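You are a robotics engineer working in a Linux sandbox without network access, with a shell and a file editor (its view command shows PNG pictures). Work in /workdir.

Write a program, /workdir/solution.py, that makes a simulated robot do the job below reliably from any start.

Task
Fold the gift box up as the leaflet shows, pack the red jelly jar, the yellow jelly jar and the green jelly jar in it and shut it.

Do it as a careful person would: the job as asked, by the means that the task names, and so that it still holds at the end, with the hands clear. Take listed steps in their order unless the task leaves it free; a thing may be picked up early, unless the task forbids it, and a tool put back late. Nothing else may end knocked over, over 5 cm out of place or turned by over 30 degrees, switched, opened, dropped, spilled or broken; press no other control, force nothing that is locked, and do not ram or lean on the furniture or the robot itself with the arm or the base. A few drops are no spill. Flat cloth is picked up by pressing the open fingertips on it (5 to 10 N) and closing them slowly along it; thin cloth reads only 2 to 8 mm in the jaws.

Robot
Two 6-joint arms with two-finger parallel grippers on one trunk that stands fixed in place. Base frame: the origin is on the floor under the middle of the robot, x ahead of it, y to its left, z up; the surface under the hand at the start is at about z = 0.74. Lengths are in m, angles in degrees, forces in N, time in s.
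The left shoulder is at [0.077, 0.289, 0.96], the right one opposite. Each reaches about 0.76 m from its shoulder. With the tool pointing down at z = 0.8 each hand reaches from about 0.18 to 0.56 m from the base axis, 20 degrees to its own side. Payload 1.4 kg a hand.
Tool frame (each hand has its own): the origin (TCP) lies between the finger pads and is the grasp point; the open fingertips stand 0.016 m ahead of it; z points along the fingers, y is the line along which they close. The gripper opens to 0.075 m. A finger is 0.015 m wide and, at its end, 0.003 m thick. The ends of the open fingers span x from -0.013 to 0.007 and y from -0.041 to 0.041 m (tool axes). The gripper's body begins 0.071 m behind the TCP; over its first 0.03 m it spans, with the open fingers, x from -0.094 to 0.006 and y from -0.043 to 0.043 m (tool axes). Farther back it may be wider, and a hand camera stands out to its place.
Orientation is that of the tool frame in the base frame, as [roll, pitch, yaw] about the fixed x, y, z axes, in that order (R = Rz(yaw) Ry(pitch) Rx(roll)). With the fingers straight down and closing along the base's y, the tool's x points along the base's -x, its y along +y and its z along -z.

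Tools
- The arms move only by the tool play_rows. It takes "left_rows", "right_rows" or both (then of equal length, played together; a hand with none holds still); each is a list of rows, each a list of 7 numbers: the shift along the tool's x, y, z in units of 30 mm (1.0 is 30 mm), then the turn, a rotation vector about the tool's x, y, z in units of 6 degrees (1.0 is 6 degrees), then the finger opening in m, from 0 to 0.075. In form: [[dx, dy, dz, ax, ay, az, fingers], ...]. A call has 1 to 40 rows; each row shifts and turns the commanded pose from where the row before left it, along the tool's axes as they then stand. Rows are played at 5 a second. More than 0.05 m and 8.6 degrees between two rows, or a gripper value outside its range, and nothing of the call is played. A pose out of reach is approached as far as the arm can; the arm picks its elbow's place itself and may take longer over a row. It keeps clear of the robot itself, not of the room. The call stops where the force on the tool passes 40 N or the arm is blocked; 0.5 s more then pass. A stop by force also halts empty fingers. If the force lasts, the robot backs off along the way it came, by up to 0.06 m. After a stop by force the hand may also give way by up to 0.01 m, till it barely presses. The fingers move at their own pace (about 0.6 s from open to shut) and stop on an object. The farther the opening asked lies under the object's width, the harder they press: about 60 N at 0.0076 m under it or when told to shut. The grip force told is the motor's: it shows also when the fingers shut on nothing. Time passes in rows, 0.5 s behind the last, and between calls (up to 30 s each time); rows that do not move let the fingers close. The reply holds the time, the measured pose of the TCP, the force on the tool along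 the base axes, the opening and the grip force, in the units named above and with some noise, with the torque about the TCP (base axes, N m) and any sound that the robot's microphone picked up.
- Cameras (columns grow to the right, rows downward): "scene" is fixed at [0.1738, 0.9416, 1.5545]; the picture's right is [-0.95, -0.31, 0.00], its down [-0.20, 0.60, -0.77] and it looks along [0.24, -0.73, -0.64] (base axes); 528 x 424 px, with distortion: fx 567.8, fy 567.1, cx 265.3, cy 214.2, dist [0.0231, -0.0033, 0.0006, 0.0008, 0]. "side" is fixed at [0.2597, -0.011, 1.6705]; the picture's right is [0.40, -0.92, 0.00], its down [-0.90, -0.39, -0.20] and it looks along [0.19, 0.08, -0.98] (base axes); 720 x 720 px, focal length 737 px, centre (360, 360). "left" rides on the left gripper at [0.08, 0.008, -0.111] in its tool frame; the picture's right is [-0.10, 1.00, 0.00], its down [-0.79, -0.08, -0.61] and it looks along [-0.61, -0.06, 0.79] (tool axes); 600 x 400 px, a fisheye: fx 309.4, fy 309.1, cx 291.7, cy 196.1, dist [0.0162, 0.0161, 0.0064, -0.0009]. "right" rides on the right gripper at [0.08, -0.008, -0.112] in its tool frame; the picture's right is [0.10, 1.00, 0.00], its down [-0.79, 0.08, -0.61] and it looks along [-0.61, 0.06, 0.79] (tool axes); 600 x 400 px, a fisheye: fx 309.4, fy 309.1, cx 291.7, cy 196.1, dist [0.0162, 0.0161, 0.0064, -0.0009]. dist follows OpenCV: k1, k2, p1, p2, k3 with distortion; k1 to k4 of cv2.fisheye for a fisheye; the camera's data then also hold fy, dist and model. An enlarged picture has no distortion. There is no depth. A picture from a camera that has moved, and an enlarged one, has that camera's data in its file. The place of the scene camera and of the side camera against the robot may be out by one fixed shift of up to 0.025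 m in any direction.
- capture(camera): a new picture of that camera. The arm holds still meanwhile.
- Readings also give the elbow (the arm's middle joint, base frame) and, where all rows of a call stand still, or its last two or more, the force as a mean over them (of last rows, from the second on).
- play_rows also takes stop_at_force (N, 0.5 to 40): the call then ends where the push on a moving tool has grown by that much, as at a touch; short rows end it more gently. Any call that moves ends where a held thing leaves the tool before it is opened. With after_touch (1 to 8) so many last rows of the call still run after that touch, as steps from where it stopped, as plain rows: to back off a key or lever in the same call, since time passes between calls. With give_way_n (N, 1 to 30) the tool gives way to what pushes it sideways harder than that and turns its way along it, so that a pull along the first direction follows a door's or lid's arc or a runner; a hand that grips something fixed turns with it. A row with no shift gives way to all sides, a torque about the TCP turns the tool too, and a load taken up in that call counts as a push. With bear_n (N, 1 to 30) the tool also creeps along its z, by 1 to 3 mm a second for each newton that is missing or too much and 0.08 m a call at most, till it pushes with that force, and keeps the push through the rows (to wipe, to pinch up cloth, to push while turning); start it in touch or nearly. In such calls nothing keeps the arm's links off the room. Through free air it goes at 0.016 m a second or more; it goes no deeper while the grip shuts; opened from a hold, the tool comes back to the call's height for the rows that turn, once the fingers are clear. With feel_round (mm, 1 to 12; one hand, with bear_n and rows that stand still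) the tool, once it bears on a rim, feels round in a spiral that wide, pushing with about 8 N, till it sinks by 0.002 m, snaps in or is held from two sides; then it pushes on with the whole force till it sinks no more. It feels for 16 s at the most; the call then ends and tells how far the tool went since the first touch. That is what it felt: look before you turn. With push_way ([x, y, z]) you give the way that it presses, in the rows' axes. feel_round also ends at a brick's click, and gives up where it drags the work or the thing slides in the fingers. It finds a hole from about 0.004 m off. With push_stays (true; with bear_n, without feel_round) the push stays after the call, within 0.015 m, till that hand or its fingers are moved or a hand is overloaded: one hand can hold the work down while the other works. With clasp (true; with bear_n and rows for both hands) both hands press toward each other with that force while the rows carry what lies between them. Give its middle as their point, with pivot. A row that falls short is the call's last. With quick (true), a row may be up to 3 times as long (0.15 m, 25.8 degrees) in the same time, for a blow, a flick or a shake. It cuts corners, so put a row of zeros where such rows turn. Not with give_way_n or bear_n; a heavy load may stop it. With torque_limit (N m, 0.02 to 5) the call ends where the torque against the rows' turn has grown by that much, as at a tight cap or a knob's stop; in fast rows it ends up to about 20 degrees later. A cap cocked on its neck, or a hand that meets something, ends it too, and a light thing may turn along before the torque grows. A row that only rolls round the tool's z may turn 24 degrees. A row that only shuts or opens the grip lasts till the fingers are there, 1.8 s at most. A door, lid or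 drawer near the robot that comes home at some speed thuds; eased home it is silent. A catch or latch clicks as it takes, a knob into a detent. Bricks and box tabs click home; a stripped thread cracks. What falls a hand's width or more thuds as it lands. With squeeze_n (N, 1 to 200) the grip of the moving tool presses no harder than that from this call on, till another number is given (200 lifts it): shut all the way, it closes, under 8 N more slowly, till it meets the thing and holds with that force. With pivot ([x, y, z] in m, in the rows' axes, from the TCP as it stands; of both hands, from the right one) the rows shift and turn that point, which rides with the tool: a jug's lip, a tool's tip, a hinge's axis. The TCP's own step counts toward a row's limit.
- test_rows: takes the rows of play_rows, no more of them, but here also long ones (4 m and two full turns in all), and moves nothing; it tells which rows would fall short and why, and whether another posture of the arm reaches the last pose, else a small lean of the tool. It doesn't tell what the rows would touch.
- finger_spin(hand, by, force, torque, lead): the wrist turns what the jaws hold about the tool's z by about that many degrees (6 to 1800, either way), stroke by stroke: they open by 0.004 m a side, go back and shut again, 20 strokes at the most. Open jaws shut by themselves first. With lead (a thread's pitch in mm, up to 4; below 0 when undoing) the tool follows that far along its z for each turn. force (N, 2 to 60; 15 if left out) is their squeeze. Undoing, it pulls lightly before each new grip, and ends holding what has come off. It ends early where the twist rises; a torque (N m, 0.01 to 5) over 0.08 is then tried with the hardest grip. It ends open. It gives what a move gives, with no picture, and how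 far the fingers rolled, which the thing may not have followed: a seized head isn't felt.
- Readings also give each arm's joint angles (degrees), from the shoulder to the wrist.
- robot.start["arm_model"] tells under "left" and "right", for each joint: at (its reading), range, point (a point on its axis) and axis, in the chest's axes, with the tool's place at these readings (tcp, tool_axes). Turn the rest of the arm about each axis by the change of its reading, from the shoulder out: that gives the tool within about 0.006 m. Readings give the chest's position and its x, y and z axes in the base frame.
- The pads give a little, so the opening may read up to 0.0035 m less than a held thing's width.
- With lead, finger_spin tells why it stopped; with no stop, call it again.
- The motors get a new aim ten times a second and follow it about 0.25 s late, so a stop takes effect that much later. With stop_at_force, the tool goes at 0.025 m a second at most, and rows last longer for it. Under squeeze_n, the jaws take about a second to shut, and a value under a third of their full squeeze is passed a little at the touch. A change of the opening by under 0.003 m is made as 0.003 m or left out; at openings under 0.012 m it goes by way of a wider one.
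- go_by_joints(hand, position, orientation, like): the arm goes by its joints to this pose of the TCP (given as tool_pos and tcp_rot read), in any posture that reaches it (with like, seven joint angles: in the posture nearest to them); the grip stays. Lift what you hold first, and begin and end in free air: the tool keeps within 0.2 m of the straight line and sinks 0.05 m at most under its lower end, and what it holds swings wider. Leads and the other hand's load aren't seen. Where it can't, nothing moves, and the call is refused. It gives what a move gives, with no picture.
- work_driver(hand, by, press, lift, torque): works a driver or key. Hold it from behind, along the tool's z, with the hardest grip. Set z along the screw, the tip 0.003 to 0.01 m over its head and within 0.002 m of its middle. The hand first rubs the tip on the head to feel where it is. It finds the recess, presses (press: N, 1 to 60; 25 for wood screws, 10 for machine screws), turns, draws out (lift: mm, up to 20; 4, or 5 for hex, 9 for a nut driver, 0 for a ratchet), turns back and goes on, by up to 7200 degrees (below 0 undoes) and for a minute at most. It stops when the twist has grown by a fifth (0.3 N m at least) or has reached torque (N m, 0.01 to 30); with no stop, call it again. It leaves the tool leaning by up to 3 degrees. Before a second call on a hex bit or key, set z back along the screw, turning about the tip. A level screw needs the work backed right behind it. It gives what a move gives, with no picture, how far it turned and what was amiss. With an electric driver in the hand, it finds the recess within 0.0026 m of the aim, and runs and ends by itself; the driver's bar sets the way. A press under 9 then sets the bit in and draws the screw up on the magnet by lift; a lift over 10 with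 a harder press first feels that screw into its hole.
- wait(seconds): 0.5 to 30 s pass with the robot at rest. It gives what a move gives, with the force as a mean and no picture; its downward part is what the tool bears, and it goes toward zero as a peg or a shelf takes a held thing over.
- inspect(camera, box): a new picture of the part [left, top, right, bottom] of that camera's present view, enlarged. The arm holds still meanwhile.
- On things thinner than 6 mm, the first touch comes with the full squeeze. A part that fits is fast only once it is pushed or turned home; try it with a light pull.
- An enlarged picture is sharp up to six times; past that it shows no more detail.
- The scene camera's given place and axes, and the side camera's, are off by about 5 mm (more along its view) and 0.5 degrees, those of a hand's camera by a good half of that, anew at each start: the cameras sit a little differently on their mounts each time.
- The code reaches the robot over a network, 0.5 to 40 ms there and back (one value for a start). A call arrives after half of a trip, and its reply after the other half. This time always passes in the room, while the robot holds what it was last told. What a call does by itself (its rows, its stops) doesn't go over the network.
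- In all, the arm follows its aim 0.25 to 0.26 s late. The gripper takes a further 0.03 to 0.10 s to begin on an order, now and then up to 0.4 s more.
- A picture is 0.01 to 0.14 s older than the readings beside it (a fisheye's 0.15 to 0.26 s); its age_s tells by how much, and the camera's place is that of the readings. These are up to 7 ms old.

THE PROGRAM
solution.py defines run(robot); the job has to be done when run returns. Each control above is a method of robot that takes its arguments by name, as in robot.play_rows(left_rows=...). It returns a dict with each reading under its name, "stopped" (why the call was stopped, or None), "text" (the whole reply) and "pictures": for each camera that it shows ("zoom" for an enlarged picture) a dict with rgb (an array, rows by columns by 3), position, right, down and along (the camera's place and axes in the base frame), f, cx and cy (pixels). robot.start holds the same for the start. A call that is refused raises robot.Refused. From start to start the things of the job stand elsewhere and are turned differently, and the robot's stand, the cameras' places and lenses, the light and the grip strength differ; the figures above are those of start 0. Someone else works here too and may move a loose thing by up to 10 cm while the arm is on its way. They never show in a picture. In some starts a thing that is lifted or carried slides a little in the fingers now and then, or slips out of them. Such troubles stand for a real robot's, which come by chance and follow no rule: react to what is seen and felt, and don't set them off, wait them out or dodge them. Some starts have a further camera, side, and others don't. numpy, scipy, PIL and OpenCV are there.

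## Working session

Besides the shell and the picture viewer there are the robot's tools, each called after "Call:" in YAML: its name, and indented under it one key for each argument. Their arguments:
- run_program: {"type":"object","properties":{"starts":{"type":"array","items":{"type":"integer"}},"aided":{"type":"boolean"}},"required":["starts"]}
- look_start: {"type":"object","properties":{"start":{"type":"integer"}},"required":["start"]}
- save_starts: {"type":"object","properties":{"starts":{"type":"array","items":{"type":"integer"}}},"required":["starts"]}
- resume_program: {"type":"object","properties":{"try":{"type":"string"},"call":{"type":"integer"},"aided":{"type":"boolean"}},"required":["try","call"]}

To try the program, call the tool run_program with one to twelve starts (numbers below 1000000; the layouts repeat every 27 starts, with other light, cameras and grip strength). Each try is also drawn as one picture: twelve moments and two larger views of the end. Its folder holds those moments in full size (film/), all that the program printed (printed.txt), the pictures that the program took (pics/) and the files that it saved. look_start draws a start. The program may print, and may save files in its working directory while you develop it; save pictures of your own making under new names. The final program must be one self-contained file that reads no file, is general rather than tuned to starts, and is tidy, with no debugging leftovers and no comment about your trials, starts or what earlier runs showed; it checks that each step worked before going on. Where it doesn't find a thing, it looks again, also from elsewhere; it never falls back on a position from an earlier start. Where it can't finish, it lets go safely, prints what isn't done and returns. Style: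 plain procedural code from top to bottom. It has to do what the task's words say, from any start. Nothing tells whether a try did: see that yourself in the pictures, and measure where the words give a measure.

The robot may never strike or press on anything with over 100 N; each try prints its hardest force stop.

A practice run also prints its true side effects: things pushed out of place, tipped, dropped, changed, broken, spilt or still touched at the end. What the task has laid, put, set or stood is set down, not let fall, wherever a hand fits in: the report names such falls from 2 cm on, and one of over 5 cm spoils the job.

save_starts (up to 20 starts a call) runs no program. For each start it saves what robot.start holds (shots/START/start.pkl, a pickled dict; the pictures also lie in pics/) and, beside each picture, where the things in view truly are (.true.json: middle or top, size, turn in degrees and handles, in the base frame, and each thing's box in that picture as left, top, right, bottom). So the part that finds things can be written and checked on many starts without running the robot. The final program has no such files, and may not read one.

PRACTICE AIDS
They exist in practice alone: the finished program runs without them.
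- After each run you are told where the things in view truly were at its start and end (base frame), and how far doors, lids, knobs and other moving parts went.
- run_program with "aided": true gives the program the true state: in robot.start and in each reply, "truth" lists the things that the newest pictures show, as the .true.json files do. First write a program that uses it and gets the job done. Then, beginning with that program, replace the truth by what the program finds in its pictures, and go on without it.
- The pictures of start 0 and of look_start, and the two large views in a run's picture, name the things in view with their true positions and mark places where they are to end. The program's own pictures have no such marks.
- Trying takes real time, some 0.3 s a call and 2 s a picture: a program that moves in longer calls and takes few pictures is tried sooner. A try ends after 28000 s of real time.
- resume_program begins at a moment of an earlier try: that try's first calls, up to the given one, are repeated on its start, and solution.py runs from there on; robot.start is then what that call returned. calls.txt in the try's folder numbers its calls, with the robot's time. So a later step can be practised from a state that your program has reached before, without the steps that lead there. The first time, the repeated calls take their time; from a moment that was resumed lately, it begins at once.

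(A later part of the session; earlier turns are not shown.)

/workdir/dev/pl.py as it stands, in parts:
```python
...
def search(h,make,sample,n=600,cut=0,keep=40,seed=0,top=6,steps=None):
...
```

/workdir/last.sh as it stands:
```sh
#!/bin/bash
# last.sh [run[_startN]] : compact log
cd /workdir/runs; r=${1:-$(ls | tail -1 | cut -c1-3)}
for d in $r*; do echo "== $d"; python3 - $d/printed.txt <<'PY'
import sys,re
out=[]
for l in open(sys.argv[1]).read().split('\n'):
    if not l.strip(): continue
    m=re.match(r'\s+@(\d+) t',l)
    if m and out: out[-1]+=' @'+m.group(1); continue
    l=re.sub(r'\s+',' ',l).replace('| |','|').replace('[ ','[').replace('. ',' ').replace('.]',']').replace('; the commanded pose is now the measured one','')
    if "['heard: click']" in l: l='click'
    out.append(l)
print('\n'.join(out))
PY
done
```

```bash
cd /workdir; cat > brief.sh <<'E'
#!/bin/bash
# brief.sh [run] : only the noteworthy lines
cd /workdir; ./last.sh $1 | python3 -c "
import sys,re
for l in sys.stdin:
    l=l.rstrip()
    if l=='click': continue
    m=re.match(r'#(\d+) (\w+) (.*?)\| ?c \[(.*?)\] (\S+).*?err \[(.*?)\] (\S+)(.*)sh (\S+)(.*)',l)
    if m:
        e=max(abs(float(v)) for v in m[6].split()); bad=[x for x in m[8].split() if abs(int(re.search(r'[+-]\d+$',x)[0]))>6 and not re.match('(top|inner|..E)',x)]
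        print(m[2],m[3].strip(),'[%s %.0f]'%(m[4].strip(),float(m[5])),*(['ERR',m[6],m[7]] if e>3 or abs(float(m[7]))>1 else []),*bad,*(['sh'+m[9]] if float(m[9])<0.88 else []),*m[10].split()[-1:],end='; ')
    else: print('\n'+l[:230])
" | cat -s | grep -v '^$'
E
chmod +x brief.sh; ./brief.sh
```

```text
== 077_start0
left True [0 0.2 0.3 -4 1.7 -0.8] [-5 -17 2] [0 2 -5] 14 0.77 [0.97 0.97 0.97 0.97]
right True [0.1 0.2 0.2 4.9 0.4 -1.5] [35 -15 -6] [-5 4 2] 14 1.10 [0.97 0.97 0.97 0.98]
#1 calibrate_both [391 54] 23.9 sh 0.95
gauge [-1.3 4 ] 0.54 @66
#4 jar yellow 0.25 seen None true [0.356 -0.187 0.761] err None 0
#8 jar green 0.04 seen [0.451 -0.19 0.761] true [0.453 -0.186 0.761] err [-2.2 -3.6] 0
lay_out  [391 54 24] @113; shift_blank  [435 47 26] @128; turn_blank  [410 46 4] @145; shift_blank  [424 42 5] @159; crimp  [423 49 5] @173; crimp tuck=7 [423 54 4] @187; crimp  [423 55 4] @201; crimp tuck=9 [423 57 4] @215; crimp fr=5 [423 57 4] @229; 
 ! 235 raise_walls:1668/crimp:1081 ['stopped in row 1 (left hand): the force on the tool passed its limit at 40 N (the readings are from after the stop)']
Trying again, as a move was cut short (stopped in row 1 (left hand): the force on the tool passed its limit at 40 N (the readings are from after the stop)).
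take_stock  [423 57 4] @244; crimp fr=7 [424 57 4] @258; crimp  [425 59 5] @272; crimp fr=10 [425 66 4] @286; raise_back bk=86 [425 52 2] @313; raise_front fr=85 [425 53 2] @338; place_box bk=82 [423 44 -90] @352; fold_ears bk=71 frE+=88 bkE+=85 [426 44 -90] @375; fold_ears bk=68 frE-=88 bkE-=84 [428 42 -90] @398; straighten_back bk=87 [429 42 -90] @414; roll_side fr=90 bkE-=89 outer-=90 top-=92 inner-=87 [432 42 -90] @441; place_box  [424 37 -90] @455; roll_side bk=89 outer+=90 top+=94 [427 40 -90] @483; lean_lid_back lid=-22 inner+=85 [430 39 -90] @499; place_box  [399 37 -89] @513; 
#36 jar red 0.03 seen [0.4 0.091 0.761] true [0.397 0.084 0.763] err [2.7 6.8] 0
#37 jar yellow 0.04 seen [0.58 -0.189 0.761] true [0.582 -0.183 0.761] err [-2.1 -5.6] 0
#39 jar green 0.04 seen [0.513 -0.186 0.761] true [0.516 -0.181 0.761] err [-2.6 -4.9] 0
#40 jar green 0.03 seen [0.4 0.013 0.761] true [0.397 -0.007 0.763] err [2.5 19.7] 0
pack bkE+=89 [399 37 -89] @561; fold_wing tuck=11 wing+=98 [396 41 -90] @576; fold_wing wing-=99 [395 38 -90] @591; bend_tuck lid=-15 tuck=44 [400 40 -89] @603; 
 ! 607 shut:1700/shut_lid:1578 ['stopped in row 15 (right hand): the held thing left the tool']
Trying again, as a move was cut short (stopped in row 15 (right hand): the held thing left the tool).
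take_stock bk=91 lid=32 tuck=66 [401 33 -88] @616; shut_lid lid=54 tuck=53 [409 33 -84] @628; shut_lid  [422 35 -78] @640; shut_lid  [428 37 -74] @652; 
NOT DONE: the lid is not shut ['run', 'shut', 'until']
fr=90 bk=91 lid=55 tuck=53 frE+=90 bkE+=89 wing+=98 outer+=90 top+=94 inner+=85 frE-=90 bkE-=90 wing-=99 outer-=90 top-=92 inner-=87
cpu 35 real 845
== 077_start12
left True [-1.1 0.1 0.1 -1 -1.5 1.7] [-4 11 -1] [-5 1 2] 14 0.77 [0.92 0.92 0.92 0.94]
right True [0.2 0.2 -0.3 0.3 0.3 -2.7] [7 10 -4] [3 3 -2] 14 0.84 [0.91 0.91 0.92 0.93]
#1 calibrate_both [414 -75] -59.8 sh 0.96
gauge [3.3 -0.2] 0.39 @66
lay_out  [414 -75 -60] @93; shift_blank  [396 23 -60] @108; shift_blank  [394 57 -61] @137; turn_blank  [432 41 -13] @155; turn_blank  [437 41 -3] @172; shift_blank  [418 42 -4] @187; 
 ! 195 raise_walls:1666/crimp:1087 ["left hand out of reach, approached as far as the arm can: row 1 (row 1: the arm can't take that pose from this posture; short by 0.0 m and 4.0 degrees)"]
Trying again, as a move was cut short (out of reach).
take_stock tuck=4 [419 42 -4] @204; 
 ! 210 raise_walls:1666/crimp:1080 ['stopped in row 5 (left hand): the force on the tool passed its limit at 40 N (the readings are from after the stop)']
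Trying again, as a move was cut short (stopped in row 5 (left hand): the force on the tool passed its limit at 40 N (the readings are from after the stop)).
take_stock  [417 49 -3] @219; 
 ! 227 raise_walls:1666/crimp:1087 ["left hand out of reach, approached as far as the arm can: row 1 (row 1: the arm can't take that pose from this posture; short by 0.0 m and 4.0 degrees)"]
Trying again, as a move was cut short (out of reach).
take_stock tuck=12 [417 49 -3] tuck-12 @236; crimp tuck=25 [417 38 -3] @250; crimp fr=7 [418 33 -3] @263; crimp fr=12 [419 25 -2] @276; raise_back bk=88 tuck=19 bkE-=-4 [418 6 -4] @302; 
 ! 307 raise_walls:1671/raise_front:1159/hold_down:1097 ["left hand out of reach, approached as far as the arm can: row 3 (row 3: the arm can't take that pose from this posture; short by 0.005 m and 1.0 degrees)"]
Trying again, as the left hand cannot reach [0.478 0.016 0.811].
take_stock fr=85 bk=79 [421 4 -8] fr-42 @327; raise_front fr=88 frE+=-10 frE-=-10 [421 3 -8] @351; place_box bkE+=-4 [419 33 -90] @365; fold_ears bk=74 frE+=89 [424 33 -90] @388; fold_ears frE+=73 [431 32 -90] @406; fold_ears  [437 32 -90] @424; fold_ears frE+=70 [445 32 -90] @442; 
NOT DONE: the right ears are not folded in ['run', 'close_sides', 'until']
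fr=88 bk=74 lid=0 tuck=19 frE+=70 bkE+=-4 wing+=0 outer+=0 top+=-0 inner+=0 frE-=-10 bkE-=-4 wing-=0 outer-=0 top-=0 inner-=-0
cpu 28 real 526
== 077_start13
left True [0.2 -0.1 0.1 2.6 1.3 -2.5] [14 -5 -3] [-3 2 -1] 14 0.94 [0.97 0.97 0.97 0.98]
right True [-0.2 0.8 -0.1 4.3 -0.1 -1.2] [23 -2 -4] [0 0 0] 14 0.83 [0.97 0.97 0.98 0.98]
#1 calibrate_both [416 98] -43.0 sh 0.99
gauge [-14.4 2.1] 0.02 @66
#2 jar red 0.25 seen None true [0.347 -0.236 0.761] err None 0
#5 jar yellow 0.25 seen None true [0.312 -0.145 0.761] err None 0
lay_out  [416 98 -43] @115; shift_blank  [394 63 -43] @129; turn_blank  [425 55 -3] @146; shift_blank  [417 41 -4] @161; crimp tuck=3 [418 46 -4] @174; crimp  [418 50 -4] @187; crimp tuck=6 [418 55 -4] @200; crimp  [419 61 -4] @213; crimp tuck=8 [420 65 -4] @226; crimp  [421 70 -4] @239; 
NOT DONE: the lid could not be lifted off the table ['run', 'raise_walls', 'until']
fr=0 bk=-0 lid=-0 tuck=8 frE+=0 bkE+=-0 wing+=0 outer+=0 top+=-0 inner+=-0 frE-=0 bkE-=0 wing-=1 outer-=0 top-=0 inner-=-0
cpu 13 real 246
== 077_start3
left True [-0.3 -0.3 0.2 0.3 -1 6.3] [-4 6 -4] [-3 2 -4] 14 0.77 [0.96 0.96 0.97 0.97]
right True [0.1 0.6 0.2 2.7 2.2 -1.9] [5 9 -6] [1 -2 -2] 13 0.96 [0.57 0.97 0.98 0.98]
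#1 calibrate_both [355 97] -14.6 sh 0.96
gauge [-6.7 -7.4] -0.16 @66
#2 jar red 0.25 seen [0.722 -0.079 0.761] true [0.734 -0.073 0.761] err [-12.2 -5.9] 0
#4 jar yellow 0.25 seen None true [0.587 0.023 0.761] err None 0
#5 jar yellow 0.25 seen [0.581 0.016 0.761] true [0.587 0.023 0.761] err [-6 -6.6] 0
#9 jar red 0.04 seen [0.712 -0.081 0.761] true [0.734 -0.073 0.761] err [-22.1 -7.3] 0
#10 jar red 0.04 seen [0.724 -0.077 0.761] true [0.734 -0.073 0.761] err [-10.1 -3.9] 0
#11 jar red 0.04 seen [0.71 -0.08 0.761] true [0.734 -0.073 0.761] err [-23.7 -6.2] 0
#12 jar red 0.04 seen [0.723 -0.076 0.761] true [0.734 -0.073 0.761] err [-10.7 -2.6] 0
#13 jar red 0.04 seen [0.711 -0.08 0.761] true [0.734 -0.073 0.761] err [-23.1 -6.5] 0
#14 jar red 0.04 seen [0.724 -0.078 0.761] true [0.734 -0.073 0.761] err [-10 -4.8] 0
#15 jar red 0.04 seen [0.711 -0.081 0.761] true [0.734 -0.073 0.761] err [-22.6 -7.7] 0
#16 jar red 0.04 seen [0.723 -0.076 0.761] true [0.734 -0.073 0.761] err [-10.7 -2.8] 0
#17 jar red 0.04 seen [0.711 -0.081 0.761] true [0.734 -0.073 0.761] err [-22.5 -7.3] 0
#18 jar red 0.04 seen [0.724 -0.077 0.761] true [0.734 -0.073 0.761] err [-10.4 -4 ] 0
#19 jar red 0.04 seen [0.713 -0.085 0.761] true [0.734 -0.073 0.761] err [-21.2 -12 ] 0
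#20 jar red 0.04 seen [0.724 -0.079 0.761] true [0.734 -0.073 0.761] err [-10.2 -6 ] 0
#21 jar red 0.04 seen [0.713 -0.083 0.761] true [0.734 -0.073 0.761] err [-21.1 -9.8] 0
#22 jar red 0.04 seen [0.724 -0.078 0.761] true [0.734 -0.073 0.761] err [-9.8 -4.8] 0
#23 jar red 0.04 seen [0.712 -0.081 0.761] true [0.734 -0.073 0.761] err [-22.2 -7.7] 0
#24 jar red 0.04 seen [0.724 -0.076 0.761] true [0.734 -0.073 0.761] err [-10.4 -2.8] 0
NOT DONE: the jars could not be moved aside ['run', 'lay_out', 'clear_jars', 'until']
fr=-0 bk=0 lid=-0 tuck=0 frE+=-0 bkE+=-0 wing+=-0 outer+=0 top+=-0 inner+=-0 frE-=-0 bkE-=-0 wing-=-0 outer-=0 top-=-0 inner-=-0
cpu 38 real 139
```

```bash
cd /workdir && ls && wc -l src/*.py dev/harness.py && cat src/a_head.py src/b_arm.py src/c_blank.py
```

```text
__pycache__
brief.sh
dev
last.sh
m1.py
m2.py
mk.sh
old
pics
runs
shots
solution.py
src
src_bak1
start0
state
v.sh
   63 src/a_head.py
  285 src/b_arm.py
   64 src/c_blank.py
   99 src/d_cam.py
   78 src/e_edges.py
  175 src/f_track.py
  124 src/g_cal.py
   82 src/h_seejar.py
   92 src/k_slide.py
  150 src/l_walls.py
  121 src/m_sides.py
  165 src/n_jars.py
   89 src/o_lid.py
  128 src/w_main.py
    2 src/x_dev.py
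  153 dev/harness.py
 1870 total
"""Fold the gift box, pack the three jelly jars and shut it."""
from itertools import islice
from types import SimpleNamespace

import cv2
import numpy as np
from scipy.optimize import least_squares
from scipy.spatial.transform import Rotation

HANDS = ("left", "right")
SIDE = {"left": 1, "right": -1}
OTHER = {"left": "right", "right": "left"}
END = {"left": -1, "right": 1}
MARK = {"left": "-", "right": "+"}
COLOURS = ("red", "yellow", "green")
TABLE = 0.74
UP = np.array([0, 0, 1.0])
DOWN = np.diag([-1, 1, -1.0])
TCP = np.zeros(3)
TIP = np.array([0, 0, 0.015])
WIDE = 0.075
SETTLE = 5

S = SimpleNamespace()


class Trouble(Exception):
    """A step cannot be done."""


def turn(axis, degrees):
    """Rotation matrix about an axis."""
    x, y, z = np.asarray(axis, float) / np.linalg.norm(axis)
    K = np.array([[0, -z, y], [z, 0, -x], [-y, x, 0]])
    a = np.radians(degrees)
    return np.eye(3) + np.sin(a) * K + (1 - np.cos(a)) * K @ K


def rotvec(R):
    return Rotation.from_matrix(R).as_rotvec()


def rotmat(v):
    return Rotation.from_rotvec(v).as_matrix()


def lean(toward, tilt, spin=0):
    """Tool axes: pointing down with its back at the bearing spin, the tip then swung toward a bearing."""
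    a = np.radians(toward)
    return turn([np.sin(a), -np.cos(a), 0], tilt) @ turn(UP, spin) @ DOWN


def bearing(way):
    return np.degrees(np.arctan2(way[1], way[0]))


def apart(a, b):
    return np.linalg.norm(a[:2] - b[:2])


def wrap(degrees):
    return (degrees + 180) % 360 - 180


# ---------------------------------------------------------------- the arms
LIVE = [0, 1, 3, 4, 5, 6]
MOTOR_GIVE = 1 / np.array([360, 380, 330, 16, 15, 14.0])
GEAR_GIVE = 1 / np.array([1400, 1400, 1400, 130, 130, 130.0])
FRICTION_LAG = np.radians([0.17, 0.19, 0.34, 0.55, 0.4, 0.5])
LEAST_BEND = np.radians(30)
LENS = np.array([0.08, 0, -0.111])
BULK = np.array([LENS, [-0.097, 0, -0.08], [0, 0, -0.2]])


def make_arm(start, hand):
    m = start["arm_model"][hand]
    C, origin = np.array(start["chest axes"]).T, np.array(start["chest position"])
    axis = np.array(m["axis"])[LIVE] @ C.T
    axis /= np.linalg.norm(axis, axis=1)[:, None]
    U, _, V = np.linalg.svd(C @ np.array(m["tool_axes"]).T)
    K = np.array([np.cross(np.eye(3), a) for a in axis])
    return SimpleNamespace(
        at=np.radians(m["at"])[LIVE], range=np.radians(m["range"])[LIVE] + [0.03, -0.03], axis=axis, K=K, KK=K @ K,
        point=np.array(m["point"])[LIVE] @ C.T + origin, tcp=C @ m["tcp"] + origin, R=U @ V,
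        offset=np.zeros(6), shift=np.zeros(3), mount=np.zeros(6), sag=np.zeros(6), slide=np.zeros(6))


def forward(arm, q):
    """Tool place, tool axes, joint points and joint axes at the joint angles q."""
    d = (q - arm.at)[:, None, None]
    steps = np.eye(3) + np.sin(d) * arm.K + (1 - np.cos(d)) * arm.KK
    R, t = np.eye(3), np.zeros(3)
    points, axes = np.empty((6, 3)), np.empty((6, 3))
    for i, Q in enumerate(steps):
        points[i], axes[i] = R @ arm.point[i] + t, R @ arm.axis[i]
        R = R @ Q
        t = points[i] - R @ arm.point[i]
    return R @ arm.tcp + t, R @ arm.R, points, axes


def jacobian(p, points, axes):
    return np.vstack([np.cross(axes, p - points).T, axes.T])


def inverse(arm, p, R, q, offset=0):
    """Joint angles for a tool pose, from the guess q, and how far they miss it."""
    for _ in range(40):
        p1, R1, points, axes = forward(arm, q + offset)
        error = np.r_[p - p1, 0.2 * rotvec(R @ R1.T)]
        if np.linalg.norm(error) < 2e-5:
            break
        J = jacobian(p1, points, axes)
        J[3:] *= 0.2
        step = np.linalg.solve(J.T @ J + 1e-5 * np.eye(6), J.T @ error)
        q = np.clip(q + step * min(1, 0.4 / np.abs(step).max()), *arm.range.T)
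    return q, np.linalg.norm(error)


def read_pose(hand):
    r = S.reading
    return np.array(r[hand + "_tool_pos"]), Rotation.from_euler("xyz", r[hand + "_tcp_rot"], degrees=True).as_matrix()


def read_joints(hand):
    return inverse(S.arm[hand], *read_pose(hand), np.radians(S.reading[hand + "_joint angles"])[LIVE])[0]


def where(hand, point=TIP):
    """Calibrated place of a point of the tool, and the tool's axes."""
    arm, q = S.arm[hand], read_joints(hand)
    yielded = (q - arm.goal[:6]) / MOTOR_GIVE * GEAR_GIVE
    p, R = forward(arm, q + yielded + arm.offset)[:2]
    return p + arm.shift + R @ point, R


def force(hand):
    return np.array(S.reading[hand + "_ft_force"])


def opening(hand):
    return S.reading[hand + "_opening"]


def solve(arm, place, R, point):
    """Joint angles that put a point of the tool at a place, or None."""
    for guess in (arm.goal[:6], arm.at):
        q, miss = inverse(arm, place - R @ point - arm.shift, R, guess, arm.offset)
        if miss < 0.001:
            return q


def loaded(arm, q, place, push, gap):
    """The waypoint (six joints and the gap) beyond q at which the soft joints give a push at a place."""
    _, _, points, axes = forward(arm, q + arm.offset)
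    torque = np.cross(axes, place - arm.shift - points) @ push
    return np.r_[np.clip(q + torque * (MOTOR_GIVE + GEAR_GIVE), *arm.range.T), gap]


def aim(hand, place, R, gap=0.0, push=(0, 0, 0), point=TIP):
    """Waypoint at which a point of the tool lies at place and pushes with push."""
    q = solve(S.arm[hand], place, R, point)
    if q is None:
        raise Trouble("the %s hand cannot reach %s" % (hand, np.round(place, 3)))
    return loaded(S.arm[hand], q, place, push, gap)


def via(hand, place, R, gap=0.0, push=(0, 0, 0), point=TIP):
    """Like aim, but the tool turns as much as it must to reach the place with the elbow bent."""
    def misfit(q):
        p, Q = forward(arm, q + arm.offset)[:2]
        return np.r_[p + arm.shift + Q @ point - place, 0.02 * rotvec(Q @ R.T)]

    arm = S.arm[hand]
    q = solve(arm, place, R, point)
    if q is None or q[2] < LEAST_BEND:
        low, high = (arm.range + [0.05, -0.05]).T
        low[2] = LEAST_BEND
        q = least_squares(misfit, np.clip(arm.goal[:6], low, high), bounds=(low, high)).x
    return loaded(arm, q, place, push, gap)


def reaches(hand, place, R, point=TIP):
    """Whether a pose is reached with some room left in every joint and the hand clear of the trunk."""
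    arm = S.arm[hand]
    q = solve(arm, place, R, point)
    return (q is not None and min((q - arm.range[:, 0]).min(), (arm.range[:, 1] - q).min()) > 0.06
            and q[2] > LEAST_BEND and (place + (BULK - point) @ R.T)[:, 0].min() > 0.195)


def goal_pose(hand, point=TIP):
    """Where the last waypoint puts a point of the tool if nothing pushes on it."""
    arm = S.arm[hand]
    p, R = forward(arm, arm.goal[:6] + arm.offset)[:2]
    return p + arm.shift + R @ point, R


def take_reading_as_goal(hand):
    arm = S.arm[hand]
    arm.sent = read_pose(hand)
    arm.goal = np.r_[read_joints(hand), arm.goal[6]]


def play(paths, step=0.03, hold=0, **options):
    """Move one or both hands through lists of waypoints, step metres a row at most."""
    count = max(len(p) for p in paths.values())
    paths = {h: [S.arm[h].goal, *p, *[p[-1]] * (count - len(p))] for h, p in paths.items()}
    fine = {h: [] for h in paths}
    for i in range(count):
        rows = 1
        for h, p in paths.items():
            poses = [forward(S.arm[h], q)[:2] for q in np.linspace(p[i][:6], p[i + 1][:6], 4)]
            for (p0, R0), (p1, R1) in zip(poses, poses[1:]):
                swing = np.degrees(np.linalg.norm(rotvec(R0.T @ R1)))
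                rows = max(rows, 3 * np.linalg.norm(p1 - p0) / step, 3 * swing / min(7.2, 700 * step))
        for h, p in paths.items():
            fine[h] += list(np.linspace(p[i], p[i + 1], int(np.ceil(rows)) + 1)[1:])
    fine = {h: p + [p[-1]] * hold for h, p in fine.items()}
    for first in range(0, max(len(p) for p in fine.values()), 40):
        rows = {h + "_rows": [next_row(S.arm[h], w) for w in p[first:first + 40]] for h, p in fine.items()}
        try:
            S.reading = S.robot.play_rows(**rows, **options)
        except S.robot.Refused as refusal:
            for h in paths:
                take_reading_as_goal(h)
            raise Trouble("a move was refused (%s)" % refusal) from refusal
        S.clicks += "click" in S.reading["text"]
        if S.reading["stopped"] or "out of reach" in S.reading["text"]:
            missed = max(np.linalg.norm(S.arm[h].sent[0] - read_pose(h)[0]) for h in paths)
            for h in paths:
                take_reading_as_goal(h)
            if S.reading["stopped"] or missed > 0.02:
                raise Trouble("a move was cut short (%s)" % (S.reading["stopped"] or "out of reach"))


def next_row(arm, waypoint):
    """The row that leads to a waypoint, allowing for the sag and the friction of the joints."""
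    arm.slide = np.clip(arm.slide + (waypoint - arm.goal)[:6] / np.radians(0.5), -1, 1)
    p, R = forward(arm, waypoint[:6] - arm.sag + arm.slide * FRICTION_LAG)[:2]
    p0, R0 = arm.sent
    shift, swing = R0.T @ (p - p0), rotvec(R0.T @ R)
    share = 1 / max(1, np.linalg.norm(shift) / 0.049, np.degrees(np.linalg.norm(swing)) / 8.5)
    arm.goal, arm.sent = waypoint, (p0 + share * (p - p0), R0 @ rotmat(share * swing))
    return np.r_[share * shift / 0.03, share * np.degrees(swing) / 6, np.clip(waypoint[6], 0, WIDE)].tolist()


def learn_sag(hand, share=0.7):
    """With the hand at rest in free air: note how far its joints stand off their goal."""
    arm = S.arm[hand]
    arm.sag = np.clip(arm.sag + share * (read_joints(hand) - arm.goal[:6]), -0.03, 0.03)


def blend(A, B, share):
    return A @ rotmat(rotvec(A.T @ B) * np.clip(share, 0, 1))


def line(hand, place, R=None, gap=None, push=(0, 0, 0), point=TIP, start=None):
    """Waypoints along a straight line from the present goal, or from the pose start."""
    p0, R0 = start or goal_pose(hand, point)
    R = R0 if R is None else R
    gap = S.arm[hand].goal[6] if gap is None else gap
    swing = rotvec(R0.T @ R)
    count = int(max(np.linalg.norm(place - p0) / 0.04, np.linalg.norm(swing) / 0.24)) + 1
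    return [aim(hand, p0 + (place - p0) * t, R0 @ rotmat(swing * t), gap, push, point)
            for t in np.arange(1, count + 1) / count]


def move(hand, place, R=None, gap=None, push=(0, 0, 0), point=TIP, **options):
    play({hand: line(hand, place, R, gap, push, point)}, **options)


def withdraw(hand, distance, aside=0.0):
    """Draw the tool back along its own line."""
    (place, R), gap = goal_pose(hand), S.arm[hand].goal[6]
    play({hand: [via(hand, place - distance / 2 * R[:, 2], R, gap),
                 via(hand, place - distance * R[:, 2] + aside, R, gap)]})


def grip(hand, gap, hold=3, **options):
    play({hand: [np.r_[S.arm[hand].goal[:6], gap]]}, hold=hold, **options)


def finger(R, gap, facing):
    """Tool point at the tip of the finger whose pad faces the given way."""
    return TIP - [0, np.sign(R[:, 1] @ facing) * gap / 2, 0]


def corner(R, way):
    """Tool point of the closed fingertips that leads when they go the given way."""
    return TIP + np.clip(4 * (way @ R), -1, 1) * [0.006, 0.0027, 0]


def aloft(hand, place=None, R=None, gap=None):
    """Waypoint over a place, by default the hand's own, that is higher than the box's open lid."""
    here, axes = goal_pose(hand)
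    place = here if place is None else place
    return via(hand, np.r_[place[:2], max(place[2], TABLE + 0.24)], axes if R is None else R,
               S.arm[hand].goal[6] if gap is None else gap)


def hover(targets, gap=0.0, height=0.06):
    """Bring hands to just over their targets (place, axes, tool point), by way of a point higher up."""
    play({h: [via(h, p + height * UP, R, gap, point=point)] for h, (p, R, point) in targets.items()}, step=0.04)
    play({h: [via(h, p + (height / 2) * UP, R, gap, point=point), aim(h, p + 0.005 * UP, R, gap, point=point)]
          for h, (p, R, point) in targets.items()}, step=0.025, hold=SETTLE)
    for h in targets:
        learn_sag(h)


def land(hand, place, R, point=TIP):
    """Lower a point of the tool until it is felt to touch; gives where it does."""
    gap, free = S.arm[hand].goal[6], force(hand)[2]
    for depth in (0.002, 0.0045, 0.007, 0.01):
        play({hand: [aim(hand, place - depth * UP, R, gap, point=point)]}, step=0.005)
        touched = where(hand, point)[0]
        short = touched[2] - place[2] + depth
        if short > (0.0012 if force(hand)[2] - free > 2.5 else 0.0035):
            return touched
    raise Trouble("the %s hand finds nothing to press on" % hand)


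def park_pose(hand):
    return np.array([0.27, 0.40 * SIDE[hand], 0.99]), DOWN


def reset_command(hand):
    """Go to the parking place by the joints, so that the commanded pose is known exactly."""
    arm = S.arm[hand]
    p, R = park_pose(hand)
    q = inverse(arm, p, R, arm.at)[0]
    S.reading = S.robot.go_by_joints(hand=hand, position=p.tolist(), orientation=[180, 0, 180],
                                     like=np.insert(np.degrees(q), 2, 0).tolist())
    arm.goal, arm.sent = np.r_[q, arm.goal[6]], (p, R)


def park(*hands):
    play({h: [via(h, *park_pose(h), point=TCP)] for h in hands}, step=0.04)


def wake(robot):
    S.robot, S.reading, S.clicks, S.jars, S.carried = robot, robot.start, 0, {}, None
    S.arm = {h: make_arm(robot.start, h) for h in HANDS}
    for h in HANDS:
        S.arm[h].goal = np.r_[np.zeros(6), opening(h)]
        take_reading_as_goal(h)
    park(*HANDS)
    for h in HANDS:
        reset_command(h)


# ---------------------------------------------------------------- the blank
# In mm, from the middle of the base: x along the long walls, y toward the lid, z up from the table.
CARD = 1.6
EAR = [(88.5, 53), (131.4, 53), (135.4, 56.6), (135.4, 91), (110.5, 105.5), (88.5, 107)]
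WING = [(82.6, 110.8), (91, 111.8), (99.3, 115.2), (107.6, 120.8), (115.7, 128.4), (124, 139.7),
        (132.4, 152), (132.4, 185.3), (82.6, 203)]
TUCK = [(79.3, 208.7), (79.3, 239), (77.3, 248.5), (73, 254), (66.7, 258.3), (58, 260.2)]


def make_panels():
    """For each panel: its parent, a point and the axis of its crease, and its outline."""
    panels = {
        "base": (None, None, None, [(-90.8, -51), (90.8, -51), (90.8, 51), (-90.8, 51)]),
        "front": ("base", (0, -51), (-1, 0), [(-88.8, -108.3), (88.8, -108.3), (88.8, -51), (-88.8, -51)]),
        "back": ("base", (0, 51), (1, 0), [(-88.8, 51), (88.8, 51), (88.8, 109.1), (-88.8, 109.1)]),
        "lid": ("back", (0, 109.1), (1, 0), [(-83, 109.1), (83, 109.1), (83, 208.7), (-83, 208.7)]),
        "tuck": ("lid", (0, 208.7), (1, 0), TUCK + [(-x, y) for x, y in TUCK[::-1]]),
    }
    for s, end in ((1, "+"), (-1, "-")):
        for name, parent, crease, outline in (
                ("front ear", "front", 88.5, [(x, -y) for x, y in EAR]),
                ("back ear", "back", 88.5, EAR),
                ("wing", "lid", 82.6, WING),
                ("outer", "base", 90.8, [(90.8, -51.8), (148.8, -51.8), (148.8, 51.8), (90.8, 51.8)]),
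                ("top", "outer" + end, 148.8, [(148.8, -48.6), (153.7, -48.4), (153.7, 48.4), (148.8, 48.6)]),
                ("inner", "top" + end, 153.7, [(153.7, -48.4), (210.3, -45.5), (210.3, 45.5), (153.7, 48.4)])):
            panels[name + end] = (parent, (s * crease, 0), (0, -s), [(s * x, y) for x, y in outline])
    return panels


PANELS = make_panels()


def panel_frames(angles):
    """For each panel (R, t): where a point (x, y, height over the card's middle) of the flat blank goes."""
    frames = {"base": (np.eye(3), np.array([0, 0, CARD / 2]))}
    for name, (parent, point, axis, _) in PANELS.items():
        if parent:
            R, t = frames[parent]
            p = np.array([*point, 0.0])
            turned = R @ turn([*axis, 0], angles.get(name, 0))
            frames[name] = turned, t + (R - turned) @ p
    return frames


def box_axes():
    return turn(UP, S.yaw)


def on_box(x, y, z=0.0):
    """A point of the box (mm) in the robot's frame (m)."""
    return np.array([*S.centre, TABLE]) + box_axes() @ [x, y, z] / 1000


def in_box(place):
    return box_axes().T @ (place - [*S.centre, TABLE]) * 1000


def on_panel(name, point, angles=None):
    """A point of a panel in the robot's frame, and the panel's axes, with some crease angles replaced."""
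    R, t = panel_frames({**S.angle, **(angles or {})})[name]
    return on_box(*(R @ point + t)), box_axes() @ R
```

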